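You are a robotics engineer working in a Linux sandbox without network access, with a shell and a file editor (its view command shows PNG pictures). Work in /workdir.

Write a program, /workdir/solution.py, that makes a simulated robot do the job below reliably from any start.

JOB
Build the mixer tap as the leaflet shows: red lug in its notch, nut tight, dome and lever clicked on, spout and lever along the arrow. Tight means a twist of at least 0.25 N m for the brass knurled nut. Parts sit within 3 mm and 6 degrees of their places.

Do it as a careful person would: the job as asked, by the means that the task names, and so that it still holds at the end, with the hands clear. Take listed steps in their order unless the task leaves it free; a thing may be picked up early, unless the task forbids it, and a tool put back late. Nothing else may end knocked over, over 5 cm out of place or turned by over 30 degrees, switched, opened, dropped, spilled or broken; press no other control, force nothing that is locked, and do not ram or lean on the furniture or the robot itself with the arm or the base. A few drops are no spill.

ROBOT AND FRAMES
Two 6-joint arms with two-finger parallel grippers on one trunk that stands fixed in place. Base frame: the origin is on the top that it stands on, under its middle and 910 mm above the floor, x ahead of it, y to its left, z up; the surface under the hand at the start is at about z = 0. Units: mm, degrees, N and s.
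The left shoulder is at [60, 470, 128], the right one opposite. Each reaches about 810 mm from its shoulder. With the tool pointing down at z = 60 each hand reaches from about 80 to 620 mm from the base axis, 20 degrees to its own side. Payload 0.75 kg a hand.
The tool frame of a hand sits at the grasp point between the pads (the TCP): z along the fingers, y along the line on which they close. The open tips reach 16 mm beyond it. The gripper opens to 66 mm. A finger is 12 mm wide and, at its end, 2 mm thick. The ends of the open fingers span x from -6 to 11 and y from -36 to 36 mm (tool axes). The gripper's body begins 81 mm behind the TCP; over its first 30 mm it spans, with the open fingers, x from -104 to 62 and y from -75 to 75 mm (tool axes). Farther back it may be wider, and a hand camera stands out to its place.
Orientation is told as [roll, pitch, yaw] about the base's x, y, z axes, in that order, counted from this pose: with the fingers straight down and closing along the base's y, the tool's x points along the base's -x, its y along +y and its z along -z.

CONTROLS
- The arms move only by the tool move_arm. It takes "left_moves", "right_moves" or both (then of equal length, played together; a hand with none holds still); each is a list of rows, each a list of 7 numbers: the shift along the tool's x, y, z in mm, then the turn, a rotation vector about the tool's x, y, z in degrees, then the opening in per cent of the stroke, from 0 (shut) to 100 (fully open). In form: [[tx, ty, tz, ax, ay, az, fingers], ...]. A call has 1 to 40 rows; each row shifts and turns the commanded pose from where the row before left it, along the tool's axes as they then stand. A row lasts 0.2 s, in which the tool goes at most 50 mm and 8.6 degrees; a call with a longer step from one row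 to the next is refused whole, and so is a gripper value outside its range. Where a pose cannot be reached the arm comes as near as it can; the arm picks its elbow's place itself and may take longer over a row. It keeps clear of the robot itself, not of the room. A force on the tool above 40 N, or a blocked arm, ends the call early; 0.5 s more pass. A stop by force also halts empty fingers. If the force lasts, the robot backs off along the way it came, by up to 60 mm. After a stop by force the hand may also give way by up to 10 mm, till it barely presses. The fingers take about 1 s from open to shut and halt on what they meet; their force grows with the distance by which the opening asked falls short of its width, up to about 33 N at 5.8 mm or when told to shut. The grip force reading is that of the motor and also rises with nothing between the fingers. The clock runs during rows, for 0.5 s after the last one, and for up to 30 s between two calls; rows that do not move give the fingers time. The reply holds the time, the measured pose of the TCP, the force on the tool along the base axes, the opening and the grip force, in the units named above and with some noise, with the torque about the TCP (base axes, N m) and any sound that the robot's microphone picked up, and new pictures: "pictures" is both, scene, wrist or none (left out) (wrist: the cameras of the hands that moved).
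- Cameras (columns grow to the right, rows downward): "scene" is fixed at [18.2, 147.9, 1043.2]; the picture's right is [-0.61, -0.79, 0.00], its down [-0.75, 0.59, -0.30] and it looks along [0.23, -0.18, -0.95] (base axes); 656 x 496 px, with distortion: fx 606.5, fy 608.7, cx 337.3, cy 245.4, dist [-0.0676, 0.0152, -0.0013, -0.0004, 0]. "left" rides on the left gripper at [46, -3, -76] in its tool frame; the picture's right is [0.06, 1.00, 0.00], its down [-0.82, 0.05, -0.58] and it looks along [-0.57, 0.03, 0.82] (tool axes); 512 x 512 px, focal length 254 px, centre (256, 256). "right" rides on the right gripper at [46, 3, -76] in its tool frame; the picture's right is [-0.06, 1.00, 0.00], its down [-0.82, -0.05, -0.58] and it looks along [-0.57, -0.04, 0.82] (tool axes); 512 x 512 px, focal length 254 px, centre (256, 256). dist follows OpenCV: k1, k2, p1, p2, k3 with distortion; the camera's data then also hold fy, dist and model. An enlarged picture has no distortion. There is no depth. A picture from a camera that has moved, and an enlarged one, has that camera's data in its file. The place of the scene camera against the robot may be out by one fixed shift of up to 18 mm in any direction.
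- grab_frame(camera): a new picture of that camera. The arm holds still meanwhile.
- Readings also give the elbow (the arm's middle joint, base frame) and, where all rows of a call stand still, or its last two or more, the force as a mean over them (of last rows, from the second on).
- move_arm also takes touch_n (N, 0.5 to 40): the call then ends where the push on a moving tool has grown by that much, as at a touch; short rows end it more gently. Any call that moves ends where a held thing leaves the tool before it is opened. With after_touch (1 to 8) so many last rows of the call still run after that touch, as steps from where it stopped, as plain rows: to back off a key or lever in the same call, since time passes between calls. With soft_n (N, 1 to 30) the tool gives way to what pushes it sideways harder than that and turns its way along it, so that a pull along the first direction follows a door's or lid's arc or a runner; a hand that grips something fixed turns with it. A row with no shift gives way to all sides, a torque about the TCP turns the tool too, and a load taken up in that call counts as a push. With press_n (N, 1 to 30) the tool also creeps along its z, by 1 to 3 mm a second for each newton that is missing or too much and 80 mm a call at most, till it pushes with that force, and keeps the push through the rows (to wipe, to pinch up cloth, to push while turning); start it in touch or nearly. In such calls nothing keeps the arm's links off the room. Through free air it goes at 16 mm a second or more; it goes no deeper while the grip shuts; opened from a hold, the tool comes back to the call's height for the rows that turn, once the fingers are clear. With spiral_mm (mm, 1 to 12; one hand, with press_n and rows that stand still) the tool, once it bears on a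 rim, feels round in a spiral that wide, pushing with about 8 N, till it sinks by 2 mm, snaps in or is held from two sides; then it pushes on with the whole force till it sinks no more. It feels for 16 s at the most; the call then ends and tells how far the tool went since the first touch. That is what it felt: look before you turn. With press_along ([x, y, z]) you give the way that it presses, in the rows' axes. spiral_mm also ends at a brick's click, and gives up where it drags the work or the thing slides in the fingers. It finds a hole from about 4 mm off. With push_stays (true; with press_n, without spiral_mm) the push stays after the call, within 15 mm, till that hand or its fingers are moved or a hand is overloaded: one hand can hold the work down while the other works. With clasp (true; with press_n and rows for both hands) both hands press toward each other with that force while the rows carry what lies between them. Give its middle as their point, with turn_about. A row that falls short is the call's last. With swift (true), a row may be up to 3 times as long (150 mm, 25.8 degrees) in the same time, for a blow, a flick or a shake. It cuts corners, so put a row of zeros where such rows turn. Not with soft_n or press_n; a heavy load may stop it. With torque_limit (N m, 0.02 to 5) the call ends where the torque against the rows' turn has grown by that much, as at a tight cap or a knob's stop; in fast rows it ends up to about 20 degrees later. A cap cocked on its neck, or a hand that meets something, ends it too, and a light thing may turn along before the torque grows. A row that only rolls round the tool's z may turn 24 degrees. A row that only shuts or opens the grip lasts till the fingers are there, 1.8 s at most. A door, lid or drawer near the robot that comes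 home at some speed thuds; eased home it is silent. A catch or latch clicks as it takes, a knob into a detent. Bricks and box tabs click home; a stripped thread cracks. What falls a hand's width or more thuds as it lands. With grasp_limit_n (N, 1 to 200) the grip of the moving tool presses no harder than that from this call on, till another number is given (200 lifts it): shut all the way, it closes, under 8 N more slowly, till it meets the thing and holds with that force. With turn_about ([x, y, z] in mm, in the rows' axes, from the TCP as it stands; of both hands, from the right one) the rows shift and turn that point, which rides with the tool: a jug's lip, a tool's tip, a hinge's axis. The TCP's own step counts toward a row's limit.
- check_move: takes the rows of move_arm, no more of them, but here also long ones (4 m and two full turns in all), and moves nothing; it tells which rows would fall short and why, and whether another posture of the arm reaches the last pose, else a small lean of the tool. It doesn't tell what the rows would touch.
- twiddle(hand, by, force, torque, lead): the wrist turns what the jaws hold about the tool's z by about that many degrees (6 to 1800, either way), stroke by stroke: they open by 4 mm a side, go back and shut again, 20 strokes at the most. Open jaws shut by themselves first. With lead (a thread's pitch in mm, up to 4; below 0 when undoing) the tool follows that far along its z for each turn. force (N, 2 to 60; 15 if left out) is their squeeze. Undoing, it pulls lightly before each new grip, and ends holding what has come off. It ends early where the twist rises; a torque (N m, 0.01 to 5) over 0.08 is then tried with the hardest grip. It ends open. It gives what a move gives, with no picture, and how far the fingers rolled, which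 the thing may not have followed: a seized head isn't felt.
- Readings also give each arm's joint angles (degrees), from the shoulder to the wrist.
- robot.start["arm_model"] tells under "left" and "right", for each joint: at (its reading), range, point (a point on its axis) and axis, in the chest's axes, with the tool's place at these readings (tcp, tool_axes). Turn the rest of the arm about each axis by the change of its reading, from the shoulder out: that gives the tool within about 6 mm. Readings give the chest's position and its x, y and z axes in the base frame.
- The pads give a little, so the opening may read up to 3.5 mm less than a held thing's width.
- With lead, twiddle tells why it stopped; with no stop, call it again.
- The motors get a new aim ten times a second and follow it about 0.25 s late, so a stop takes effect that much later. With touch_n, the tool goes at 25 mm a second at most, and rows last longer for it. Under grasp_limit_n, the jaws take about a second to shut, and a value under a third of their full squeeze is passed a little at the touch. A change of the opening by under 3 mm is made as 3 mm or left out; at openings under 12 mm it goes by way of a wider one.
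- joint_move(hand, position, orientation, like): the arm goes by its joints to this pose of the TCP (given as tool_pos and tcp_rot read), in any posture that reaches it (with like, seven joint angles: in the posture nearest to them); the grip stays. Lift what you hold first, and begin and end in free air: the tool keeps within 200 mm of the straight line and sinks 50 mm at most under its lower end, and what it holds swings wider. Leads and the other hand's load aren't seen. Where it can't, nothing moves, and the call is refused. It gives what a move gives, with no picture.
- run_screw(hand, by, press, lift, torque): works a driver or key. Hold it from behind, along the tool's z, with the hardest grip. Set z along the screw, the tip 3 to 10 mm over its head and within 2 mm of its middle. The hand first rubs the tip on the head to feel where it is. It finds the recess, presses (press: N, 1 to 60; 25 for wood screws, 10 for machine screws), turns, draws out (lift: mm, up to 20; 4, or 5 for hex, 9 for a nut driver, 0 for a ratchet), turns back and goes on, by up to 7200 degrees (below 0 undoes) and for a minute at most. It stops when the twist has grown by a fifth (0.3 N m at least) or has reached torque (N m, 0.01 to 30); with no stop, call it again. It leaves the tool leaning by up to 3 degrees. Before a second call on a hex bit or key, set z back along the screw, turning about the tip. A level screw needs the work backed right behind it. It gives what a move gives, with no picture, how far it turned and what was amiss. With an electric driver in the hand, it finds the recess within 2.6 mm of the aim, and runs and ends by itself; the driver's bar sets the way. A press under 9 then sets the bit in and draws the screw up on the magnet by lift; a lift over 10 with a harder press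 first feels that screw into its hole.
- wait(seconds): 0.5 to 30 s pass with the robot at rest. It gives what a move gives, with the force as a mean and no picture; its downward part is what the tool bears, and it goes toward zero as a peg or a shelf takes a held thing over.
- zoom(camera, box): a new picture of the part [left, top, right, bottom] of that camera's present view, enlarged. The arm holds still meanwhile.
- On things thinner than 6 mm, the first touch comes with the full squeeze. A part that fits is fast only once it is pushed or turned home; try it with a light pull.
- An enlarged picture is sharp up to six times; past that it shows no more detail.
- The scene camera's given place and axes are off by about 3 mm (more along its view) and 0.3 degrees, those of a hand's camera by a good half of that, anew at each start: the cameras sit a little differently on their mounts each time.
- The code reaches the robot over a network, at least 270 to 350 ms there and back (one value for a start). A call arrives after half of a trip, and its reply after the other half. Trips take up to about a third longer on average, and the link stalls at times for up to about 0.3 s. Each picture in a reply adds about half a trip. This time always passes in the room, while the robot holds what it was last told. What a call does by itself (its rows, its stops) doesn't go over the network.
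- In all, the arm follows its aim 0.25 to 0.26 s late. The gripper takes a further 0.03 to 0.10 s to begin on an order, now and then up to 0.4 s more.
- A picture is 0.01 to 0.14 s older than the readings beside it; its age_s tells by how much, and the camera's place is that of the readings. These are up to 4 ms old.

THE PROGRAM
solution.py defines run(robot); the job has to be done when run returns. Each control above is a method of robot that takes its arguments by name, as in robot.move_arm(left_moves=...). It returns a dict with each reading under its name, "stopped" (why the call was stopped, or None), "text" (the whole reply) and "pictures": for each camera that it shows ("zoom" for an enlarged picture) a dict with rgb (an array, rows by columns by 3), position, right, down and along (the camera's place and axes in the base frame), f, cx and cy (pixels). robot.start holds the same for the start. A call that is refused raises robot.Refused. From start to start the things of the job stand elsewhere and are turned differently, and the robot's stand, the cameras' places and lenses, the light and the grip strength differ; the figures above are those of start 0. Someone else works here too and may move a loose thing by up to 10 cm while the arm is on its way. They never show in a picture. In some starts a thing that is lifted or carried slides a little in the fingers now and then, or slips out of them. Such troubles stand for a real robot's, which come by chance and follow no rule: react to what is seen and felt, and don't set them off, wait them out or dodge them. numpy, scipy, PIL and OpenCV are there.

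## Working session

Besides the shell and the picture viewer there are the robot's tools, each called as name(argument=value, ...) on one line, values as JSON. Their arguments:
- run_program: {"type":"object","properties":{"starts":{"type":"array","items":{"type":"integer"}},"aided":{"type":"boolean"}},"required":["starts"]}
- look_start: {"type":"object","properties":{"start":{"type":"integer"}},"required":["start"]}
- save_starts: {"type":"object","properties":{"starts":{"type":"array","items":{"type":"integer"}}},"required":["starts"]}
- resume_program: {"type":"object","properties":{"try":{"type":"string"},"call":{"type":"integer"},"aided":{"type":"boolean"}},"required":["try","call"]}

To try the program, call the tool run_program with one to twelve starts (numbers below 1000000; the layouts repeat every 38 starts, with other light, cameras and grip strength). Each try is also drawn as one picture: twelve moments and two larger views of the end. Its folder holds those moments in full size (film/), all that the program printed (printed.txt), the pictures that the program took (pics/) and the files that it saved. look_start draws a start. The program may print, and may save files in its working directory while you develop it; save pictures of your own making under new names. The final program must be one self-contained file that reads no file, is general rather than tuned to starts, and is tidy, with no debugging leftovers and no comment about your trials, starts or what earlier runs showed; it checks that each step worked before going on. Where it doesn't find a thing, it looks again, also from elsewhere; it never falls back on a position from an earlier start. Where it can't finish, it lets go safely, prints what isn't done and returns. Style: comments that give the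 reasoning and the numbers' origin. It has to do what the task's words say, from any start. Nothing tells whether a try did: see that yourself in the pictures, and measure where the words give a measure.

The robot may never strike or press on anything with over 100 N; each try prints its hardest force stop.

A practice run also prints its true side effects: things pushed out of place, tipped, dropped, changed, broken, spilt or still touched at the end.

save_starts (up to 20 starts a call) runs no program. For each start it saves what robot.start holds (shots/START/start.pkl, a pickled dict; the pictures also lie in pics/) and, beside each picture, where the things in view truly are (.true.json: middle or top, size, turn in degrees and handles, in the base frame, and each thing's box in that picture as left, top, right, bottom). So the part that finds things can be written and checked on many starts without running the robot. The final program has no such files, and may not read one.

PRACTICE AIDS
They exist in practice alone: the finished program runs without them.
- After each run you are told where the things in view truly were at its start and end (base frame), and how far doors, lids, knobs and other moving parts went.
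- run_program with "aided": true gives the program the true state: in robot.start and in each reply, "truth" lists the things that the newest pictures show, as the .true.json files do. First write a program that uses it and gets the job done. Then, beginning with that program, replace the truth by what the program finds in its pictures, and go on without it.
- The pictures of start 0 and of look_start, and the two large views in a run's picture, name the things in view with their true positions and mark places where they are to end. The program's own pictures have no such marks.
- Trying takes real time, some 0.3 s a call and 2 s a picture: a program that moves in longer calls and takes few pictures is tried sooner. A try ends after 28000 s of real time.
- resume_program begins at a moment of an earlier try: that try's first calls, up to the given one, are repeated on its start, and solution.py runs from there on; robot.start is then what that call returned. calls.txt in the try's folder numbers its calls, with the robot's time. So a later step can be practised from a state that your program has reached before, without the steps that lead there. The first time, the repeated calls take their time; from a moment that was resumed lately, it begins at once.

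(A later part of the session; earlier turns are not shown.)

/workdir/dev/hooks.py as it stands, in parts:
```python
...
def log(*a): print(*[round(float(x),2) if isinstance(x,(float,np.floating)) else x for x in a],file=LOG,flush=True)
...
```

```bash
cd /workdir; ls runs/018_start13; cat runs/018_start13/log.txt | cut -c1-220
```

```text
calls.txt
film
film.png
log.txt
pics
pics.pkl
printed.txt
solution.py
survey2.pkl
spot block 0.45 [240.44  23.54  66.     0.     0.   -18.  ]
left seat [ 0.39 -1.45 -1.85  0.11  0.2   0.06] 0.64
 block 0.39 [-1.86  0.82  0.95 -0.2  -0.07  0.57]
 block 0.46 [-0.21  0.51  2.4  -0.28 -0.24  0.35]
 block 0.35 [-0.69  0.9   3.78 -0.19 -0.45  0.78]
 block 0.36 [-0.93  2.63  0.91 -0.2  -0.04  0.75]
spot block 0.5 [236.31   2.47  66.     0.     0.   -12.  ]
right seat [-1.88 -0.42  2.16  0.01  0.26 -0.18] 0.65
 block 0.43 [ 8.14  6.58 -5.74 -3.19 -1.55 -4.15]
 block 0.46 [ 5.35  8.32 -9.01 -2.87 -1.29 -3.74]
 block 0.36 [ 1.08  7.82 -6.59 -1.67  0.03 -3.  ]
 block 0.36 [ 3.35  6.36 -4.05 -2.61 -0.28 -3.84]
calibrated [243.52  27.27  64.6   -0.16   0.07 -17.94] [1.49 0.7  0.91 1.12 1.48 0.55 1.35 1.09] [-0.82  0.07  0.57  0.48 -0.41 -1.29] [ 0.26 -0.15  0.17  0.46 -2.37  2.8 ]
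  recognise spout [(0.55, 0), (0.55, 0), (0.23, 170), (0.21, 80), (0.18, 174), (0.03, 102)]
inspect spout 0.56 1276 mid [ 295. -199.   68.] tilt 0 yaw -3
post 0.35 [ 525.9  -222.7    -0.88    6.05    3.67  175.05]
  recognise nut [(0.69, 0), (0.69, 0), (0.69, 0), (0.69, 0), (0.69, 0), (0.69, 0), (0.69, 0), (0.69, 0), (0.69, 0)]
inspect nut 0.69 998 mid [298. 292.  21.] tilt 1 yaw -90
  recognise dome [(0.61, 0), (0.6, 0), (0.59, 0), (0.59, 0), (0.59, 0), (0.59, 0), (0.59, 0), (0.57, 0), (0.34, 179)]
inspect dome 0.61 643 mid [164. 292.  36.] tilt 1 yaw -91
  recognise cartridge [(0.53, 0), (0.53, 0), (0.53, 0), (0.53, 0), (0.53, 0), (0.53, 0), (0.53, 0), (0.53, 0), (0.53, 0)]
  red 0.5
inspect cartridge 0.54 727 mid [283. 174.  41.] tilt 1 yaw 44
  recognise lever [(0.62, 0), (0.62, 1), (0.62, 0), (0.62, 0), (0.62, 1), (0.62, 0), (0.62, 0), (0.62, 0), (0.62, 1)]
inspect lever 0.62 988 mid [438. 312.  24.] tilt 1 yaw -64
===== spout 194.8 131.3
choose spout 0.54 ('right', 54.4, 'lean', np.float64(8.0), 'way', 0)
 refit spout 0.53 554 1 [-0.67 -0.47 -1.91  1.32  0.09 -0.55]
 shut spout t=217.0 gap=52.8 F=[2.  2.1 3.2] T=[-0.19 -0.07  0.02]
 refit spout 0.46 431 1 [-1.3  -1.33  0.9  -0.33  0.21  0.14]
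 refit spout 0.57 431 1 [ 0.44 -0.26 -0.39 -0.44 -0.24  0.47]
 block 0.56 572 1 top moved [-0.37 -0.4  -0.41] [ 0.13 -0.37 -0.05]
 above [-0.2   0.17 96.06  0.02  0.14 -0.08] t=232.0 gap=52.8 F=[ 1.9  6.3 -0.8] T=[-0.01  0.33 -0.01]
  press 5 {} [-0.26 -0.13 39.01  0.62  0.07 -0.  ] t=238.3 gap=52.8 F=[ 2.4  6.7 -0.9] T=[-0.02  0.29 -0.01]
  press 5 {} [ 0.04  0.36 10.69  1.23 -0.1   0.12] t=241.7 gap=52.8 F=[ 0.7  2.4 -0.2] T=[-0.01 -0.2  -0.08]
  press 10 {} [ 0.03  0.72 10.55  1.64 -0.19  0.3 ] t=243.8 gap=52.8 F=[-0.9 -1.3  7.7] T=[-0.4   0.11 -0.01]
  press 14 {} [-0.02  1.31 10.53  2.14 -0.16  0.29] t=245.8 gap=52.8 F=[-1.1 -3.8 10.8] T=[-0.41  0.14  0.01]
  press 18 {} [ 0.15  1.84 10.51  2.64 -0.24  0.26] t=247.9 gap=52.8 F=[-2.7 -6.8 14.7] T=[-0.38  0.19  0.01]
  press 22 {} [ 0.17  2.55 10.4   3.15 -0.22  0.35] t=250.0 gap=52.8 F=[ -3.9 -10.4  18.3] T=[-0.36  0.24  0.02]
  press 26 {} [ 0.18  3.26 10.29  3.64 -0.19  0.34] t=252.0 gap=52.8 F=[ -5.  -13.1  23.3] T=[-0.31  0.24  0.05]
    !! t=254.1 gap=52.8 F=[ -5.8 -14.9  26.5] T=[-0.23  0.26  0.09] None ['heard: snap']
  press 30 {} [-0.29  4.45  8.09  4.15 -0.17  0.43] t=254.1 gap=52.8 F=[ -5.8 -14.9  26.5] T=[-0.23  0.26  0.09]
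  press 1 {} [-0.36  3.29  7.9   2.54 -0.15  0.38] t=256.5 gap=52.6 F=[-2.2 -5.1  4.2] T=[ 0.33 -0.05  0.01]
 block 0.54 1443 1 top moved [-0.45  1.49  0.6 ] [ 0.04 -0.03 -0.43]
check spout 0.62 769 [ 0.21 -0.18  9.69  0.04  0.19 -0.14]
===== cartridge 203.1 268.1
choose cartridge 0.03 ('left', 35.2, 'lean', np.float64(0.0), 'way', 0)
 refit cartridge 0.69 332 1 [ 0.73  0.27 -1.32  0.16 -0.18  0.13]
 shut cartridge t=286.9 gap=33.2 F=[ 0.5 -0.2  3.6] T=[ 0.02  0.15 -0.03]
 refit cartridge 0.69 286 1 [-0.18 -0.25  0.61 -0.06 -0.07 -0.29]
 refit cartridge 0.66 286 1 [ 0.7   0.12 -0.16  0.09 -0.08  0.02]
 block 0.42 846 1 top moved [ 1.1   0.08 -0.21] [-0.62  0.48  0.37]
 above [-0.06  0.39 94.93  0.1  -0.16  0.05] t=306.2 gap=33.2 F=[ 0.  -1.5  0.1] T=[-0.04 -0.06  0.03]
  press 5 {} [-0.29 -0.41 65.2  -0.38 -0.3   0.01] t=311.1 gap=33.2 F=[ 1.7 -3.5  3.6] T=[0.08 0.09 0.02]
  press 1 {} [-0.76  0.12 65.21 -0.22 -0.14  0.  ] t=313.6 gap=33.2 F=[ 0.9 -0.9  2.2] T=[0.12 0.05 0.03]
 block 0.53 2398 1 top moved [0.01 0.37 0.95] [ 0.23 -0.04  0.14]
  red 0.62 0.0
check cartridge 0.56 531 [-0.35  0.19 64.38  0.15 -0.09 -0.06]
===== nut 324.6 275.2
choose nut 0.46 ('left', 48.7, 'lean', np.float64(0.0), 'way', 0)
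 refit nut 0.65 492 1 [-0.96 -0.21 -0.27 -0.01  0.07  0.  ]
 shut nut t=338.6 gap=47.3 F=[ 0.8 -0.9 -0.3] T=[-0.05 -0.03  0.04]
 refit nut 0.65 390 1 [ 0.37 -0.1   1.1   0.42 -0.07  0.  ]
 refit nut 0.73 388 1 [-0.44  0.03  0.05  0.05  0.21 -0.  ]
 block 0.41 907 1 top moved [ 0.26 -0.24 -1.42] [-0.06  0.09 -0.21]
 above [  0.35  -0.11  97.89   0.04  -0.27 -89.92] t=353.5 gap=47.3 F=[ 2.  -5.9  0.7] T=[0.04 0.06 0.03]
  press 5 {} [ -0.56  -0.04  85.57  -0.06  -0.83 -89.89] t=357.0 gap=47.5 F=[ 1.2 -3.4  5.3] T=[ 0.2  -0.01  0.03]
  press 1 {} [ -0.56  -0.04  85.57  -0.06  -0.83 -89.89] t=359.5 gap=47.5 F=[ 0.9 -2.5  2.4] T=[ 0.19 -0.03  0.  ]
 block 0.5 2273 1 top moved [-0.31  0.41  1.52] [ 0.03 -0.09  0.22]
check nut 0.61 879 [  0.    -0.2   84.74  -0.17  -0.   -89.89]
stroke nut -300 352.87 ('left', 'lean', np.float64(0.0), 'arc', -300)
 refit nut 0.74 449 1 [-0.23  0.31 -0.64 -0.04  0.16  0.  ]
 shut nut t=387.8 gap=47.5 F=[ 1.3 -3.  -0.3] T=[0.07 0.05 0.03]
  turned -74.6 False 0.01 [ 0.59  0.16 90.9 ] t=395.3 gap=47.5 F=[-0.2  0.  -1.3] T=[0.07 0.04 0.01]
  turned -148.8 False 0.01 [ 0.32 -1.11 87.18] t=402.7 gap=47.5 F=[-2.3  3.8 -0.8] T=[0.01 0.01 0.01]
  turned -223.7 False 0.01 [-0.75 -1.53 84.57] t=410.2 gap=47.5 F=[-0.3  0.6  2. ] T=[0.12 0.01 0.01]
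  turned -297.9 False 0.02 [-0.9  -0.34 83.49] t=418.1 gap=47.5 F=[ 0.7 -5.5 -0.4] T=[-0.16  0.32  0.02]
  turned -300.2 False 0.02 [-0.9  -0.37 83.49] t=419.3 gap=47.5 F=[ 2.6 -8.4  1.1] T=[0.   0.26 0.02]
 stroke -300 300 [-0.9  -0.37 83.49  0.09  0.2  59.8 ] t=419.3 gap=47.5 F=[ 2.6 -8.4  1.1] T=[0.   0.26 0.02]
 refit nut 0.77 389 1 [-0.14 -0.67  0.48  0.05  0.13  0.  ]
 shut nut t=438.6 gap=47.5 F=[-1.2  4.2 -0.4] T=[-0.13 -0.14 -0.01]
  turned -73.9 False 0.07 [-0.08 -0.14 83.78] t=450.0 gap=47.5 F=[ 0.5 -0.9 -0.7] T=[0.44 0.05 0.07]
    !! t=452.8 gap=47.5 F=[-0.3  0.1 -0.1] T=[-0.18 -0.13 -0.04] stopped in row 6 (left hand): the torque grew by the amount asked; the commanded pose is now the measured one []
  turned -84.7 True -0.04 [-0.14 -0.18 83.79] t=452.8 gap=47.5 F=[-0.3  0.1 -0.1] T=[-0.18 -0.13 -0.04]
   step -84.7 0.06 t=454.0 gap=47.5 F=[ 0.7 -1.7  3.1] T=[-0.08  0.17  0.06]
   step -85.6 0.05 t=455.3 gap=47.5 F=[-0.1 -1.9  3.9] T=[0.02 0.17 0.05]
   step -86.6 0.07 t=456.5 gap=47.5 F=[ 0.5 -2.8  4. ] T=[0.12 0.18 0.07]
   step -87.6 0.05 t=457.8 gap=47.5 F=[ 0.7 -1.1  3.9] T=[0.17 0.19 0.05]
   step -88.8 0.08 t=459.0 gap=47.5 F=[-1.1 -0.2  0.1] T=[ 0.13 -0.13  0.08]
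   step -89.7 0.05 t=460.3 gap=47.5 F=[ 1.6 -2.9  2.6] T=[0.22 0.18 0.05]
  turned -164.1 False 0.04 [-0.27 -0.33 83.75] t=467.8 gap=47.5 F=[ 1.5 -3.   1.1] T=[-0.03  0.49  0.04]
  turned -238.6 False 0.06 [-0.67 -0.11 83.15] t=478.8 gap=47.5 F=[ 1.2 -0.5  2.7] T=[-0.26 -0.02  0.06]
  turned -299.5 False 0.02 [-0.4   0.37 82.77] t=487.9 gap=47.5 F=[ 1.1 -3.4 -3.1] T=[-0.06 -0.23  0.02]
 stroke -299 600 [-0.4   0.37 82.77 -0.37 -0.09 60.5 ] t=487.9 gap=47.5 F=[ 1.1 -3.4 -3.1] T=[-0.06 -0.23  0.02]
 refit nut 0.72 354 1 [-0.2   0.27 -0.22  0.09  0.14 -0.  ]
 shut nut t=505.4 gap=47.5 F=[ 1.7 -3.7 -0.2] T=[0.15 0.08 0.  ]
  turned -74.7 False 0.03 [-0.12  0.04 82.46] t=514.1 gap=47.5 F=[-1.8  2.6 -0.6] T=[-0.3  -0.2   0.03]
  turned -149.5 False 0.05 [-0.02 -0.39 82.35] t=521.5 gap=47.5 F=[-1.7  6.8  0.3] T=[-0.13  0.38  0.05]
  turned -224.9 False 0.04 [-0.11 -0.72 81.94] t=529.0 gap=47.5 F=[-0.1 -1.   2.1] T=[0.18 0.09 0.04]
  turned -300.2 False 0.04 [-0.12 -0.57 81.45] t=536.5 gap=47.5 F=[ 0.7 -3.5  0.4] T=[-0.22  0.09  0.04]
 stroke -300 900 [-0.12 -0.57 81.45 -0.53  0.06 59.8 ] t=536.5 gap=47.5 F=[ 0.7 -3.5  0.4] T=[-0.22  0.09  0.04]
 refit nut 0.74 368 1 [ 0.36 -0.32  0.08  0.11  0.17 -0.  ]
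 shut nut t=552.8 gap=47.5 F=[ 1.4 -3.7  0.6] T=[ 0.16  0.02 -0.06]
  turned -74.2 False 0.07 [-0.53  0.33 81.04] t=560.3 gap=47.5 F=[-1.2  2.3 -3.3] T=[-0.11  0.    0.07]
  turned -149.0 False 0.06 [-0.73  0.25 81.43] t=567.8 gap=47.5 F=[-1.3  0.9 -0.5] T=[ 0.23 -0.26  0.06]
  turned -223.9 False 0.05 [-0.67 -0.   81.22] t=576.0 gap=47.5 F=[ 0.5 -0.3 -1.2] T=[-0.12 -0.15  0.05]
  turned -298.8 False 0.06 [-0.82 -0.52 80.82] t=583.9 gap=47.5 F=[ 1.5 -3.9  1.7] T=[0.29 0.11 0.06]
 stroke -299 1199 [-0.82 -0.52 80.82 -0.23  0.05 61.2 ] t=583.9 gap=47.5 F=[ 1.5 -3.9  1.7] T=[0.29 0.11 0.06]
 refit nut 0.75 357 1 [-0.25 -0.51 -0.7   0.04  0.15 -0.  ]
 shut nut t=599.7 gap=47.5 F=[ 1.5 -4.9  1.7] T=[ 0.18 -0.01  0.  ]
  turned -74.4 False 0.06 [-1.07  1.03 79.71] t=607.2 gap=47.5 F=[ -1.7   3.5 -11.1] T=[-0.19 -0.16  0.06]
    !! t=611.4 gap=47.7 F=[-1.   1.6  0.8] T=[ 0.03 -0.2  -0.03] stopped in row 16 (left hand): the torque grew by the amount asked; the commanded pose is now the measured one []
  turned -108.9 True -0.03 [-1.4   1.3  79.63] t=611.4 gap=47.7 F=[-1.   1.6  0.8] T=[ 0.03 -0.2  -0.03]
   step -108.91 0.05 t=612.6 gap=47.7 F=[ 0.7 -3.3  5.8] T=[ 0.45 -0.09  0.05]
   step -108.91 0.19 t=613.9 gap=47.7 F=[-1.1  1.6 -0.9] T=[-0.34  0.02  0.19]
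   step -109.21 0.36 t=615.1 gap=47.7 F=[-1.5  2.1 -0.5] T=[-0.46  0.03  0.36]
   step -109.61 0.34 t=616.4 gap=47.7 F=[-0.2 -2.3  4.1] T=[0.14 0.11 0.34]
   step -110.41 0.4 t=617.6 gap=47.7 F=[-1.6  1.   0.1] T=[-0.16  0.01  0.4 ]
   step -111.31 0.51 t=618.9 gap=47.7 F=[-1.   1.   0.2] T=[-0.12 -0.07  0.51]
 stroke -109 1308 [  -1.39    1.38   79.63   -0.27    0.85 -111.31] t=618.9 gap=47.7 F=[-1.   1.   0.2] T=[-0.12 -0.07  0.51]
 block 0.48 2255 1 top moved [-0.61  1.38 -0.05] [ 0.03  0.03 -0.36]
check nut 0.61 853 [  -0.     -0.15   80.46    0.3     0.08 -111.31]
===== dome 631.1 275.2
choose dome 0.0 ('left', 55.2, 'lean', np.float64(0.0), 'way', 0)
 refit dome 0.65 325 1 [-1.15  0.38 -0.27  0.29  0.02  0.  ]
 shut dome t=642.6 gap=53.8 F=[ 0.3 -0.8  3.7] T=[-0.01 -0.11  0.02]
 refit dome 0.56 290 1 [-0.5   0.5   0.41 -0.   -0.36 -0.  ]
 refit dome 0.73 290 1 [0.13 0.55 0.01 0.26 0.07 0.  ]
 block 0.45 613 1 top moved [ 0.11 -0.19 -1.52] [-0.31 -0.18 -0.31]
 above [  0.48   0.07 113.3    0.13  -0.08 -75.11] t=660.2 gap=53.8 F=[ 3.3 -6.8  2.2] T=[ 0.07  0.   -0.02]
  press 5 {} [ -0.32   0.04  65.58  -0.48  -0.77 -74.52] t=666.0 gap=53.8 F=[ 2.4 -5.9  2.2] T=[0.2  0.02 0.02]
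  press 10 {} [  0.1   -0.47  65.36  -0.57  -1.62 -74.52] t=668.0 gap=53.8 F=[ 0.9 -2.   9.1] T=[ 0.21  0.01 -0.02]
    !! t=670.1 gap=53.8 F=[ 0.2 -0.4 12.9] T=[ 0.28 -0.18  0.  ] None ['heard: snap']
  press 14 {} [ -0.13  -0.31  64.07  -0.76  -2.36 -74.51] t=670.1 gap=53.8 F=[ 0.2 -0.4 12.9] T=[ 0.28 -0.18  0.  ]
  press 1 {} [ -0.13  -0.25  64.07  -0.72  -2.04 -74.51] t=672.5 gap=53.8 F=[-0.3  0.9  2.9] T=[ 0.07 -0.14 -0.01]
 block 0.45 2082 1 top moved [-0.13  0.35  1.35] [0.33 0.16 0.28]
check dome 0.55 554 [ -0.29  -0.48  63.66  -0.37   0.   -74.53]
===== lever 684.1 275.2
choose lever 0.76 ('left', 45, 'lean', np.float64(0.0), 'way', 0)
 refit lever 0.52 526 1 [-0.03  0.04 -0.46  0.62 -1.15 -0.82]
 shut lever t=696.3 gap=43.9 F=[ 0.7 -0.6  6.7] T=[-0.04  0.38 -0.02]
 refit lever 0.55 412 1 [ 0.47  1.5  -0.56  0.8  -0.49 -1.02]
 refit lever 0.46 411 1 [ 0.33 -0.41 -0.06 -0.94  0.21 -0.99]
 block 0.48 490 1 top moved [ 0.53  0.24 -1.29] [-0.01  0.01 -0.09]
 above [  0.46   0.32 134.62  -0.21  -0.13  -0.03] t=714.5 gap=43.9 F=[ 0.  -1.8 -1.8] T=[-0.05 -0.06  0.  ]
  press 5 {} [ -0.92  -0.55 120.59  -0.17  -0.23  -0.01] t=718.0 gap=44.1 F=[ 1.6 -4.3  5. ] T=[0.45 0.11 0.  ]
  press 10 {} [ -0.81  -0.38 119.79  -0.4   -0.51  -0.01] t=720.1 gap=43.9 F=[ 1.8 -4.6  9.5] T=[ 0.45 -0.04  0.  ]
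  press 14 {} [ -0.83  -0.47 119.28  -0.91  -0.89  -0.01] t=722.1 gap=43.9 F=[ 1.8 -4.1 13.1] T=[0.49 0.07 0.02]
  press 18 {} [ -0.52  -1.   118.67  -1.44  -1.49   0.08] t=724.2 gap=43.9 F=[ 1.2 -2.7 16.4] T=[0.43 0.13 0.02]
  press 22 {} [ -0.47  -1.16 118.17  -2.2   -2.05   0.17] t=726.2 gap=43.9 F=[ 0.8 -2.  21. ] T=[ 0.32  0.1  -0.02]
    !! t=728.3 gap=43.9 F=[ 0.2  0.3 26.2] T=[0.33 0.07 0.04] None ['heard: snap']
  press 26 {} [ -0.61  -0.89 116.97  -2.52  -2.37   0.16] t=728.3 gap=43.9 F=[ 0.2  0.3 26.2] T=[0.33 0.07 0.04]
  press 1 {} [ -0.97  -0.36 116.38  -0.9   -0.89   0.29] t=730.7 gap=43.5 F=[-0.1  1.2  6. ] T=[-0.4  -0.09  0.06]
 block 0.42 1862 1 top moved [-0.16 -0.34  0.58] [ 0.32 -0.12 -0.12]
check lever 0.54 1053 [ -0.43   0.82 119.54   1.46  -0.05   0.71]
 block 0.49 1985 1 top moved [-0.37 -0.31 -0.09] [-0.17 -0.05  0.06]
check spout 0.47 446 [-0.27 -0.    8.9  -0.27  0.45  0.47]
```

View /workdir/runs/018_start13/film.png

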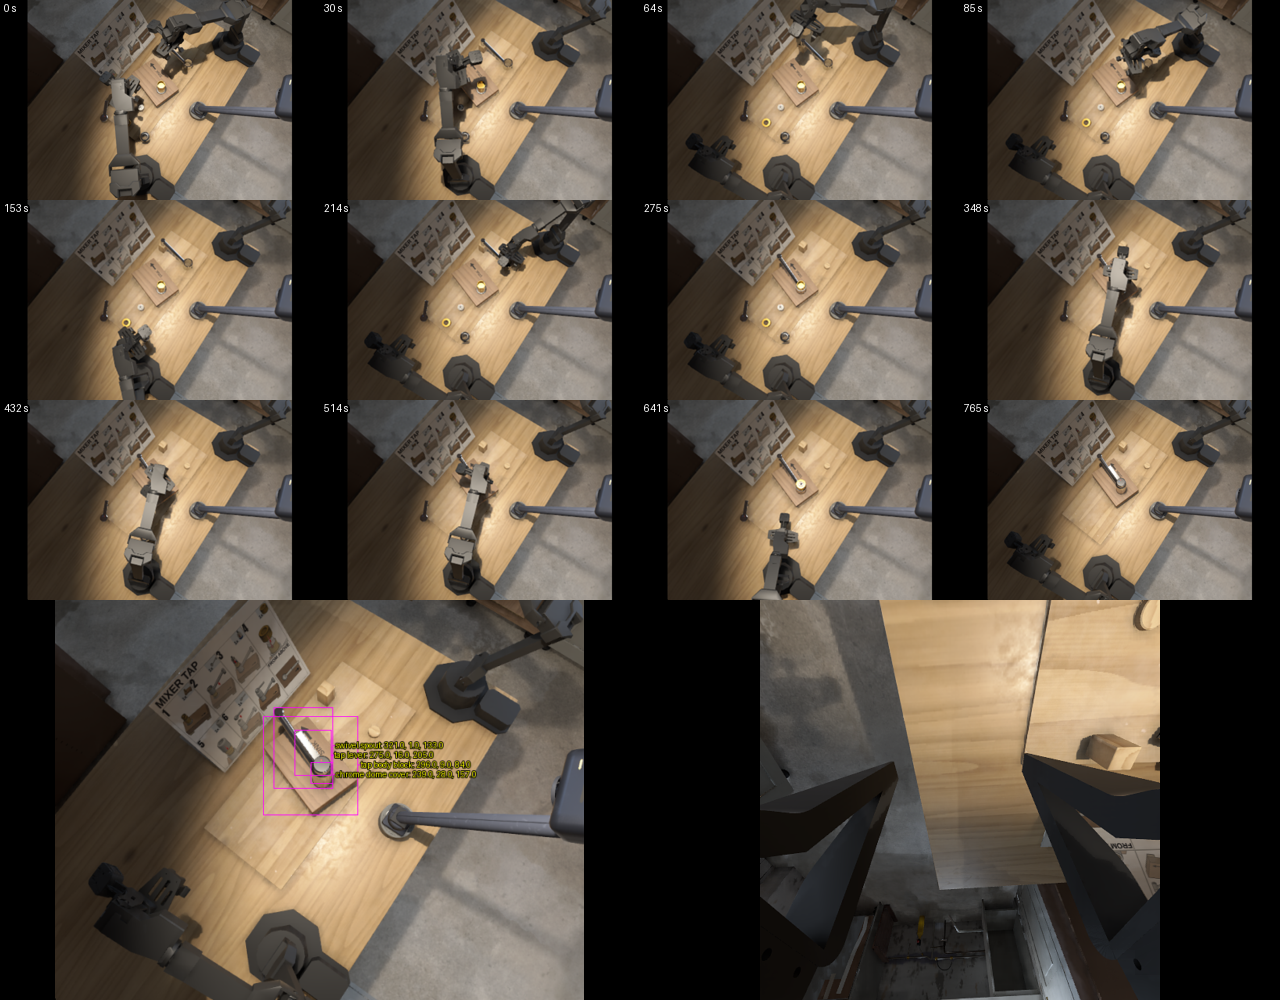

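run_program(starts=[0,5,8,25])

```text
start 0: the program ran to its end; ended at 919 s after 359 calls; force stops 0; side effects: none; picture: runs/019_start0/film.png
truly, at the start (base frame, mm): tap body block middle [226.0, -31.0, 84.0], turned -19.0 degrees; tap cartridge middle [195.0, 138.0, 42.0], turned -85.0 degrees; swivel spout middle [295.0, -255.0, 34.0], turned 154.0 degrees; brass knurled nut middle [258.0, 241.0, 23.0], turned 177.0 degrees; chrome dome cover middle [295.0, 152.0, 36.0], turned 71.0 degrees; tap lever middle [344.0, 345.0, 28.0], turned 91.0 degrees; tap parts board middle [289.0, -15.0, 40.0], turned -91.0 degrees; tap leaflet middle [612.0, -30.0, 133.0], turned -98.0 degrees
truly, at the end (base frame, mm): tap body block middle [213.0, -37.0, 84.0], turned -27.0 degrees; tap cartridge middle [159.0, -11.0, 164.0], turned -27.0 degrees; swivel spout middle [244.0, -26.0, 133.0], turned -11.0 degrees; brass knurled nut middle [159.0, -10.0, 161.0], turned 59.0 degrees; chrome dome cover middle [159.0, -10.0, 157.0], turned 41.0 degrees; tap lever middle [345.0, 345.0, 28.0], turned 91.0 degrees
Stopped: the lever is not home. Not done: lever.

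start 5: the program ran to its end; ended at 926 s after 499 calls; force stops 0; side effects: none; picture: runs/019_start5/film.png
truly, at the start (base frame, mm): tap body block middle [308.0, 5.0, 84.0], turned -151.0 degrees; tap cartridge middle [94.0, 307.0, 16.0], turned -93.0 degrees; swivel spout middle [272.0, -270.0, 30.0], turned 16.0 degrees; brass knurled nut middle [227.0, 360.0, 22.0], turned -127.0 degrees; chrome dome cover middle [299.0, 209.0, 36.0], turned -89.0 degrees; tap lever middle [350.0, 305.0, 28.0], turned 16.0 degrees; tap parts board middle [296.0, 14.0, 40.0], turned -89.0 degrees; tap leaflet middle [567.0, -132.0, 133.0], turned -91.0 degrees
truly, at the end (base frame, mm): tap body block middle [313.0, -2.0, 84.0], turned -150.0 degrees; tap cartridge middle [94.0, 307.0, 16.0], turned -93.0 degrees; swivel spout middle [306.0, -35.0, 133.0], turned -133.0 degrees; brass knurled nut middle [228.0, 360.0, 21.0], turned -126.0 degrees; chrome dome cover middle [300.0, 208.0, 36.0], turned -89.0 degrees; tap lever middle [351.0, 304.0, 28.0], turned 16.0 degrees
Stopped: the cartridge is not home. Not done: cartridge, nut, dome, lever.

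start 8: the program ran to its end; ended at 838 s after 335 calls; force stops 0; side effects: none; picture: runs/019_start8/film.png
truly, at the start (base frame, mm): tap body block middle [291.0, 25.0, 84.0], turned 3.0 degrees; tap cartridge middle [192.0, 220.0, 42.0], turned 84.0 degrees; swivel spout middle [289.0, -304.0, 26.0], turned 99.0 degrees; brass knurled nut middle [278.0, 250.0, 23.0], turned 39.0 degrees; chrome dome cover middle [178.0, -105.0, 36.0], turned 5.0 degrees; tap lever middle [271.0, 335.0, 14.0], turned 1.0 degrees; tap parts board middle [263.0, -28.0, 40.0], turned -97.0 degrees; tap leaflet middle [604.0, -84.0, 133.0], turned -86.0 degrees
truly, at the end (base frame, mm): tap body block middle [289.0, 22.0, 84.0], turned 4.0 degrees; tap cartridge middle [229.0, 17.0, 164.0], turned 3.0 degrees; swivel spout middle [315.0, 21.0, 133.0], turned 2.0 degrees; brass knurled nut middle [229.0, 18.0, 161.0], turned -153.0 degrees; chrome dome cover middle [229.0, 18.0, 157.0], turned 39.0 degrees; tap lever middle [267.0, 20.0, 205.0], turned 3.0 degrees
The tap is built.

start 25: the program ran to its end; ended at 1153 s after 435 calls; force stops 0; side effects: none; picture: runs/019_start25/film.png
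truly, at the start (base frame, mm): tap body block middle [188.0, 14.0, 80.0], turned -174.0 degrees; tap cartridge middle [138.0, 263.0, 42.0], turned 115.0 degrees; swivel spout middle [293.0, -228.0, 67.0], turned 2.0 degrees; brass knurled nut middle [210.0, 328.0, 19.0], turned -11.0 degrees; chrome dome cover middle [250.0, -134.0, 36.0], turned -56.0 degrees; tap lever middle [349.0, 336.0, 15.0], turned 166.0 degrees; tap parts board middle [279.0, -28.0, 40.0], turned -88.0 degrees
truly, at the end (base frame, mm): tap body block middle [191.0, 13.0, 80.0], turned -175.0 degrees; tap cartridge middle [248.0, 20.0, 163.0], turned -175.0 degrees; swivel spout middle [163.0, 12.0, 128.0], turned -176.0 degrees; brass knurled nut middle [247.0, 18.0, 160.0], turned -6.0 degrees; chrome dome cover middle [248.0, 18.0, 156.0], turned -50.0 degrees; tap lever middle [349.0, 337.0, 14.0], turned 165.0 degrees
Stopped: the lever is not home. Not done: lever.
```

```bash
cd /workdir; cat > dev/lg.sh <<'E'
#!/bin/bash
# lg.sh START [from-pattern] : condensed log of last run
d=$(ls -d /workdir/runs/*_start$1 | tail -1)
sed -n "/${2:-.}/,\$p" $d/log.txt | grep -v -E '^  turned|^   step|^  File|^    [a-z^~]|^Traceback|^$|^ +\^' | sed -E 's/np.float64\(([^)]*)\)/\1/g; s/ +/ /g; s/; the commanded pose is now the measured one//' | cut -c1-${W:-170}
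E
chmod +x dev/lg.sh; dev/lg.sh 0
```

```text
spot block 0.42 [160.44 -18.96 66. 0. 0. -18. ]
left seat [ 0.85 1.71 -0.36 0.03 0.25 0.09] 0.63
 block 0.38 [-3.39 -0.3 5.57 -2.19 1.73 -0.14]
 block 0.35 [-4.15 1.09 2.78 -2.54 2.07 0.44]
 block 0.32 [-5.19 2.18 2.06 -1.89 2.19 -0.02]
 block 0.28 [-3.81 2.43 4.38 -1.14 2.02 -0.21]
spot block 0.4 [180.44 -31.46 66. 0. 0. -18. ]
right seat [-0.92 0.43 -0.94 0.01 0.2 -0.02] 0.62
 block 0.35 [ 4.65 5.82 -6.15 -2.31 -3.3 -1.07]
 block 0.34 [ 0.06 4.57 -9.9 -2.5 -2.44 -0.47]
 block 0.25 [ -4.99 -0.21 -10.43 -2.42 -0.51 0.65]
 block 0.3 [ 1.13 3.53 -3.3 -2.07 -2.04 -1.15]
calibrated [175.51 -8.52 63.53 0.15 -0.26 -19.04] [0.87 0.78 0.74 1.31 2.04 0.66 1.95 1.13] [ 0.03 0.29 0.24 -2.7 0.03 -1.8 ] [-0.25 -0.47 0.68 1.93 -2.77 0.6 ]
 recognise spout [(0.43, 91), (0.43, 91), (0.19, 78), (0.11, 99), (0.09, 99), (0.06, 101)]
inspect spout 0.44 1197 mid [ 301. -252. 30.] tilt 92 yaw 153
post 0.25 [ 394.76 -209.83 7.45 5.63 6.24 88.57]
 recognise nut [(0.68, 0), (0.68, 0), (0.68, 0), (0.68, 0), (0.68, 0), (0.68, 0), (0.68, 0), (0.68, 0), (0.68, 0)]
inspect nut 0.68 996 mid [260. 246. 21.] tilt 0 yaw -89
 recognise dome [(0.61, 0), (0.61, 0), (0.61, 0), (0.61, 0), (0.61, 0), (0.6, 0), (0.48, 1), (0.45, 3), (0.39, 6)]
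inspect dome 0.61 644 mid [298. 158. 35.] tilt 0 yaw -90
 recognise cartridge [(0.56, 0), (0.56, 0), (0.56, 0), (0.56, 0), (0.56, 0), (0.56, 0), (0.56, 0), (0.55, 0), (0.55, 0)]
 red 0.74
inspect cartridge 0.61 794 mid [199. 142. 39.] tilt 0 yaw -85
 recognise lever [(0.51, 67), (0.44, 106), (0.43, 105), (0.43, 107), (0.43, 69), (0.4, 118), (0.4, 108), (0.36, 73), (0.36, 119)]
inspect lever 0.45 464 mid [ 302. -274. 26.] tilt 68 yaw 142
===== spout 194.3 201.6
choose spout 8.63 ('right', 19.4, 'lean', 73.0, 'way', 3.8)
 refit spout 0.48 278 1 [-1.48 3.7 -1.33 -1.67 0.43 -0.13]
 shut spout t=221.7 gap=20.3 F=[ 0.5 0.4 -0.2] T=[-0.12 -0.01 -0.02]
 refit spout 0.44 97 1 [-0.35 0.87 0.46 -0.2 0.22 0.1 ]
 refit spout 0.55 105 1 [ 0.23 1.66 1.68 2.63 0.79 -0.58]
 block 0.4 110 6 top moved [ 0.58 -3.26 -2.15] [-0.94 -0.25 -0.41]
 above [ -0.24 -0.32 96.46 -0.15 0.27 -75.13] t=239.9 gap=20.3 F=[ 0.4 -0.4 -1.4] T=[0.03 0.02 0.06]
 refit spout 0.56 105 1 [ 0.56 -0.09 0.18 0.06 0.14 0.15]
 hang 86 [ 0.45 -1.32 86.02 0.26 -0.06 -74.95] t=241.5 gap=20.3 F=[ 1.3 0.7 -0.9] T=[0.07 0.06 0.08]
 refit spout 0.54 105 1 [ 0.23 0.05 0.28 0.05 -0.02 -0.05]
 hang 74 [ 0.4 -0.75 72.72 -0.24 -0.36 -75.05] t=243.7 gap=20.3 F=[ 0.9 -0.9 -1.3] T=[0.04 0.06 0.09]
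 refit spout 0.51 105 1 [ 0.05 -0.73 -0.22 -0.62 -0.18 0.25]
 hang 62 [ -1.37 -0.11 60.11 -1.05 0.23 -74.74] t=245.7 gap=20.3 F=[ 0.3 -0.5 -2. ] T=[0.04 0.04 0.06]
 block 0.37 1484 6 top moved [-9.27 -1.76 2.75] [ 0.68 0.18 -6.68]
check spout 0.49 753 [ -0.25 0.03 18.96 1.4 2.18 -71.31]
stroke spout 71 129.18 ('right', 'lean', 0.0, 'arc', 71)
 refit spout 0.51 331 1 [ 1.31 -1.43 -1.19 -1.09 -1.12 -0.18]
 shut spout t=278.0 gap=54.6 F=[-0.6 -2.1 0.2] T=[-0.13 0.01 -0.06]
 press 5 {} [ -0.5 -0.99 9.21 -0.2 -0.38 -71.37] t=281.1 gap=54.6 F=[-1.6 -6.1 4.4] T=[-0.43 0.13 0.02]
 press 1 {} [ -0.51 -1. 9.6 -0.26 -0.47 -71.37] t=283.2 gap=54.6 F=[-1.5 -6.5 2.7] T=[0.31 0.01 0.01]
 refit spout 0.49 244 1 [ 0.7 -0.85 -1.46 -0.73 -0.56 -0.1 ]
 swivelled [-0.42 -0.72 7.86 -0.09 0.18 0.54] t=294.7 gap=54.6 F=[-1. -0.1 -1.3] T=[0.14 0.14 0.03]
 press 10 {} [-1.1 0.97 6.88 0.89 0.41 0.08] t=296.8 gap=54.6 F=[-1.9 -2.2 6.4] T=[-0.38 -0.22 0.03]
 press 14 {} [-1.14 1.63 6.85 1.39 0.51 0.16] t=298.8 gap=54.6 F=[-2.5 -6.2 13.2] T=[-0.36 -0.13 -0.02]
 press 18 {} [-1.39 2.46 6.75 2.09 0.72 0.12] t=300.9 gap=54.6 F=[-2.9 -7.9 17.5] T=[-0.35 -0.05 0.03]
 press 22 {} [-1.52 3.49 6.1 2.39 0.73 0.1 ] t=303.0 gap=54.6 F=[ -2.9 -10.3 21.9] T=[-0.33 -0.04 -0.04]
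 !! t=305.0 gap=54.6 F=[ -4.3 -12.3 26.4] T=[-0.45 -0.24 -0.02] None ['heard: snap']
 press 26 {} [-1.71 3.19 4.64 2.58 0.83 -0.02] t=305.0 gap=54.6 F=[ -4.3 -12.3 26.4] T=[-0.45 -0.24 -0.02]
 press 1 {} [-1.6 2.3 4.46 1.38 0.52 0.05] t=307.5 gap=54.6 F=[-2.2 -6.1 5.4] T=[ 0.07 -0.09 0.01]
 block 0.44 1477 1 top moved [-0.68 0.24 0.38] [ 0.32 -0.04 -0.29]
check spout 0.44 758 [ 0.06 0.34 8.98 0.81 0.01 -0.73]
===== cartridge 194.3 316.9
choose cartridge 0.07 ('left', 35.2, 'lean', 0.0, 'way', 0)
 refit cartridge 0.02 359 3 [ 2.88 -1.19 -0.82 1.2 -1.62 0.39]
 ~~~~~~~~~~^^^^^^^^^^^^^^^^^^^^^^^^^^^^^^^^^^^^^^
<run_path>.Missing: cartridge
TROUBLE Missing('cartridge')
 recognise cartridge [(0.11, 152), (0.09, 164), (0.08, 165), (0.08, 165), (0.07, 15), (0.07, 177), (0.07, 4), (0.06, 19), (0.06, 20)]
 red 0.0
inspect cartridge 0.11 316 mid [196. 144. 36.] tilt 153 yaw 60
 recognise cartridge [(0.47, 0), (0.47, 0), (0.47, 0), (0.47, 0), (0.47, 0), (0.47, 0), (0.47, 0), (0.47, 1), (0.46, 1)]
 red 0.73
inspect cartridge 0.5 781 mid [276. 105. 40.] tilt 1 yaw -85
choose cartridge 0.08 ('left', 35.2, 'lean', 0.0, 'way', 0)
 refit cartridge 0.57 375 1 [ 0.12 -0.22 -0.8 0.16 -0.05 0.7 ]
 shut cartridge t=379.9 gap=33.2 F=[ 0.4 -0.2 5.1] T=[0.07 0.16 0.05]
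 refit cartridge 0.58 285 1 [ 0.41 1.14 0.84 0.13 -0.07 0.06]
 refit cartridge 0.64 291 1 [ 0.04 -0.32 -0.69 0.01 0.2 -1.53]
 block 0.44 898 1 top moved [ 0.42 1.12 -0.39] [-0.35 0.37 -0.17]
 above [ 0.1 -0.51 94.61 0.06 0.17 -0.11] t=391.7 gap=33.2 F=[ 0.5 -6. 1.2] T=[ 0.11 -0.02 -0.05]
 press 5 {} [ 0.5 0.18 64.52 0.02 -0.07 0.29] t=396.2 gap=33.2 F=[ 1.4 -5.8 2.9] T=[0.14 0.04 0.05]
 press 1 {} [ 0.48 0.11 64.5 -0.08 -0.05 0.28] t=398.7 gap=33.2 F=[ 0.7 -3.5 2.6] T=[0.06 0.04 0. ]
 block 0.47 2157 1 top moved [ 0.12 -0.15 0.58] [ 0.12 -0.14 0.15]
 red 0.69 0.0
check cartridge 0.52 550 [ 0.59 -0.28 64.89 -0.06 -0.22 -0.73]
===== nut 411.4 323.5
choose nut 0.44 ('left', 48.7, 'lean', 0.0, 'way', 0)
 refit nut 0.69 490 1 [-1.05 0.06 0.04 -0.2 0.18 0. ]
 shut nut t=426.8 gap=47.2 F=[-2.1 2.3 0.3] T=[-0.03 0.04 0.02]
 refit nut 0.63 414 1 [ 0.29 -0.13 0.71 0.5 -0.41 0. ]
 refit nut 0.67 410 1 [-0.04 0.23 0.42 -0.01 0.37 0. ]
 block 0.31 919 1 top moved [ 0.15 0.24 -0.73] [-0.36 0.19 -0.21]
 above [ 0.39 -0.22 97. -0.18 -0.37 -89.89] t=444.6 gap=47.2 F=[ 0.5 -5.3 0.4] T=[ 0.04 -0.04 0. ]
 press 5 {} [ -0.37 0.38 85.11 -0.05 -0.71 -89.83] t=448.1 gap=47.2 F=[ 0.8 -4.8 4.5] T=[ 0.23 -0.05 0.05]
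 press 1 {} [ -0.39 0.49 85.12 0.06 -0.71 -89.83] t=450.6 gap=47.2 F=[ 0.9 -5. 2.5] T=[ 0.19 -0.17 0.03]
 block 0.46 2118 1 top moved [ 0.42 -0.06 0.28] [ 0.23 -0.05 0.16]
check nut 0.57 900 [ -0.24 -0.18 85.17 0.06 0.08 -89.84]
stroke nut -300 353.12 ('right', 'lean', 0.0, 'arc', -300)
 refit nut 0.63 449 1 [-0.96 -1.13 -0.1 0.52 -0.38 -0. ]
 shut nut t=487.1 gap=47.2 F=[ 1.1 2.8 -0.1] T=[ 0.07 -0.06 0.01]
 stroke -298 298 [-2.51 1.26 83.63 0.76 -0.47 61.97] t=517.0 gap=47.2 F=[0.1 7.5 3.7] T=[-0.19 0.04 0.06]
 refit nut 0.65 365 1 [-1.89 0.65 0.48 0.45 -0.3 0. ]
 shut nut t=533.5 gap=47.6 F=[ 0.1 -0.6 0.3] T=[ 0.1 -0.13 0.04]
 stroke -300 598 [-0.04 -0.01 83.51 -0.13 0.2 59.76] t=563.4 gap=47.6 F=[ 0.8 3.2 -5.7] T=[ 0.08 -0.33 0.04]
 refit nut 0.64 392 1 [-0.12 -0.4 -0.74 0.46 -0.26 0. ]
 shut nut t=581.0 gap=47.6 F=[ 1. 4.1 -0.2] T=[-0.19 0.02 0.01]
 stroke -298 897 [-0.52 0.03 82.12 0.59 -0.33 61.66] t=611.7 gap=47.6 F=[-0.6 2.5 0.6] T=[-0.02 -0.37 0.04]
 refit nut 0.63 371 1 [-0.68 -0.27 -0.58 0.46 -0.26 0. ]
 shut nut t=627.6 gap=47.6 F=[0.8 2.6 1.5] T=[-0.11 0.09 0.03]
 !! t=657.9 gap=47.6 F=[-1. -2.1 0.5] T=[ 0.26 -0.17 -0.05] stopped in row 22 (right hand): the torque grew by the amount asked []
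 stroke -272 1168 [ 0.24 0.85 80.29 -0.19 -0.08 86.83] t=664.3 gap=47.6 F=[1.6 2.4 2.7] T=[-0.17 0.18 0.52]
 block 0.37 2158 1 top moved [0.31 1.75 0.7 ] [ 0.37 -0.38 -0.63]
check nut 0.53 817 [-0.3 -0.9 80.05 -0.27 0.25 86.83]
===== dome 470.5 676.7
choose dome 0.14 ('left', 55.2, 'lean', 8.0, 'way', 0)
 refit dome 0.63 319 1 [-1.15 0.22 -0.33 0.13 -0. -0. ]
 shut dome t=699.4 gap=53.2 F=[-0.1 -0.5 4.6] T=[ 0.06 -0.02 0.05]
 refit dome 0.6 267 1 [-0.13 0.7 0.89 0.35 -0.42 -0. ]
 refit dome 0.75 283 1 [ 1.04 1.36 -0.62 1.37 -1.42 -0. ]
 block 0.4 791 1 top moved [ 0.99 1.01 -1.34] [-0.63 0.69 -0.23]
 above [ 0.46 0.01 111.46 -0.05 -0. -89.72] t=713.6 gap=53.2 F=[ 1.6 -7.4 1.5] T=[0.08 0.06 0.02]
 press 5 {} [ -1.12 -0.19 65.42 -0.09 -1.33 -90.26] t=719.4 gap=53.2 F=[ 1.1 -6.1 2.3] T=[ 0.19 -0.02 0.01]
 press 10 {} [ -0.68 -0.7 64.9 -0.17 -2.11 -90.32] t=721.4 gap=53.2 F=[ 0.6 -3.6 8.8] T=[ 0.25 0.06 -0.01]
 !! t=723.4 gap=53.2 F=[-0.2 -1.2 12.8] T=[ 0.38 -0.02 0.06] None ['heard: snap']
 press 14 {} [ -0.82 -0.64 64.11 -0.15 -2.78 -90.37] t=723.4 gap=53.2 F=[-0.2 -1.2 12.8] T=[ 0.38 -0.02 0.06]
 press 1 {} [ -0.86 -0.67 64.1 -0.16 -2.45 -90.35] t=725.9 gap=53.2 F=[-0.2 -1.2 2.5] T=[-0.05 -0.17 0.04]
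 block 0.44 1785 1 top moved [-0.43 -0.46 0.63] [ 0.08 -0.36 0.27]
check dome 0.57 551 [ -0.29 -0.48 63.84 -0.04 0.05 -90.36]
===== lever 737.4 683.8
choose lever inf None
choose lever inf None
<run_path>.Trouble: neither hand can take the lever
TROUBLE Trouble('neither hand can take the lever')
 recognise lever [(0.02, 108), (0.02, 103), (0.02, 132), (0.02, 134), (0.01, 93), (0.01, 45), (0.01, 94), (0.01, 71), (0.01, 103)]
inspect lever 0.02 699 mid [ 303. -271. 27.] tilt 108 yaw 139
 recognise lever [(0.38, 99), (0.37, 67), (0.35, 97), (0.34, 94), (0.33, 92), (0.32, 94), (0.32, 95), (0.32, 94), (0.32, 93)]
inspect lever 0.4 456 mid [333. -85. 19.] tilt 102 yaw -106
choose lever inf None
choose lever inf None
<run_path>.Trouble: neither hand can take the lever
TROUBLE Trouble('neither hand can take the lever')
 recognise lever [(0.44, 106), (0.42, 103), (0.42, 106), (0.41, 107), (0.41, 106), (0.4, 101), (0.37, 88), (0.17, 115), (0.14, 98)]
inspect lever 0.43 477 mid [330. -89. 16.] tilt 107 yaw -109
choose lever inf None
choose lever inf None
<run_path>.Trouble: neither hand can take the lever
TROUBLE Trouble('neither hand can take the lever')
 recognise lever [(0.42, 97), (0.41, 107), (0.4, 96), (0.39, 66), (0.36, 112), (0.34, 101), (0.27, 111), (0.26, 114), (0.21, 109)]
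inspect lever 0.42 477 mid [332. -88. 17.] tilt 98 yaw -106
choose lever inf None
choose lever inf None
<run_path>.Trouble: neither hand can take the lever
TROUBLE Trouble('neither hand can take the lever')
 recognise lever [(0.42, 107), (0.41, 106), (0.41, 105), (0.39, 103), (0.36, 85), (0.34, 90), (0.32, 71), (0.21, 100), (0.2, 107)]
inspect lever 0.42 471 mid [329. -88. 15.] tilt 108 yaw -109
choose lever inf None
choose lever inf None
<run_path>.Trouble: neither hand can take the lever
TROUBLE Trouble('neither hand can take the lever')
 recognise lever [(0.4, 107), (0.4, 65), (0.4, 107), (0.39, 96), (0.39, 97), (0.33, 100), (0.26, 115), (0.26, 111), (0.21, 105)]
inspect lever 0.4 484 mid [330. -88. 17.] tilt 107 yaw -105
choose lever inf None
choose lever inf None
<run_path>.Trouble: neither hand can take the lever
TROUBLE Trouble('neither hand can take the lever')
 recognise lever [(0.55, 71), (0.42, 107), (0.41, 107), (0.4, 106), (0.39, 122), (0.37, 103), (0.37, 104), (0.2, 108), (0.18, 98)]
inspect lever 0.58 295 mid [324. -83. 10.] tilt 71 yaw -109
choose lever inf None
choose lever inf None
<run_path>.Trouble: neither hand can take the lever
TROUBLE Trouble('neither hand can take the lever')
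 recognise lever [(0.38, 80), (0.38, 67), (0.37, 83), (0.34, 46), (0.31, 132), (0.26, 131), (0.19, 51), (0.18, 122), (0.18, 66)]
inspect lever 0.38 407 mid [323. -81. -3.] tilt 68 yaw -111
choose lever inf None
choose lever inf None
<run_path>.Trouble: neither hand can take the lever
TROUBLE Trouble('neither hand can take the lever')
 recognise lever [(0.31, 81), (0.29, 88), (0.26, 59), (0.23, 61), (0.2, 126), (0.18, 106), (0.17, 64), (0.17, 130), (0.16, 75)]
inspect lever 0.34 627 mid [328. -87. 2.] tilt 81 yaw -106
choose lever inf None
choose lever inf None
<run_path>.Trouble: neither hand can take the lever
TROUBLE Trouble('neither hand can take the lever')
 recognise lever [(0.37, 80), (0.34, 78), (0.33, 97), (0.32, 49), (0.32, 62), (0.31, 97), (0.17, 79), (0.16, 100), (0.16, 113)]
inspect lever 0.37 621 mid [328. -89. 6.] tilt 80 yaw -108
choose lever inf None
choose lever inf None
<run_path>.Trouble: neither hand can take the lever
TROUBLE Trouble('neither hand can take the lever')
 recognise lever [(0.33, 89), (0.32, 99), (0.31, 87), (0.3, 99), (0.29, 82), (0.24, 72), (0.19, 63), (0.15, 113), (0.15, 118)]
inspect lever 0.32 635 mid [334. -87. 18.] tilt 89 yaw -104
choose lever inf None
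choose lever inf None
<run_path>.Trouble: neither hand can take the lever
TROUBLE Trouble('neither hand can take the lever')
 recognise lever [(0.43, 105), (0.42, 105), (0.4, 100), (0.38, 86), (0.37, 83), (0.35, 87), (0.28, 63), (0.14, 111), (0.14, 117)]
inspect lever 0.44 468 mid [329. -87. 12.] tilt 105 yaw -105
choose lever inf None
choose lever inf None
<run_path>.Trouble: neither hand can take the lever
TROUBLE Trouble('neither hand can take the lever')
 recognise lever [(0.39, 90), (0.37, 106), (0.37, 106), (0.37, 123), (0.36, 74), (0.29, 95), (0.26, 113), (0.17, 113), (0.16, 47)]
inspect lever 0.4 640 mid [335. -85. 18.] tilt 90 yaw -105
choose lever inf None
choose lever inf None
<run_path>.Trouble: neither hand can take the lever
TROUBLE Trouble('neither hand can take the lever')
 recognise lever [(0.42, 100), (0.38, 101), (0.37, 109), (0.36, 83), (0.35, 110), (0.34, 82), (0.3, 89), (0.15, 110), (0.08, 87)]
inspect lever 0.4 451 mid [334. -83. 18.] tilt 101 yaw -105
choose lever inf None
choose lever inf None
<run_path>.Trouble: neither hand can take the lever
<run_path>.Lost: the lever is not home
```

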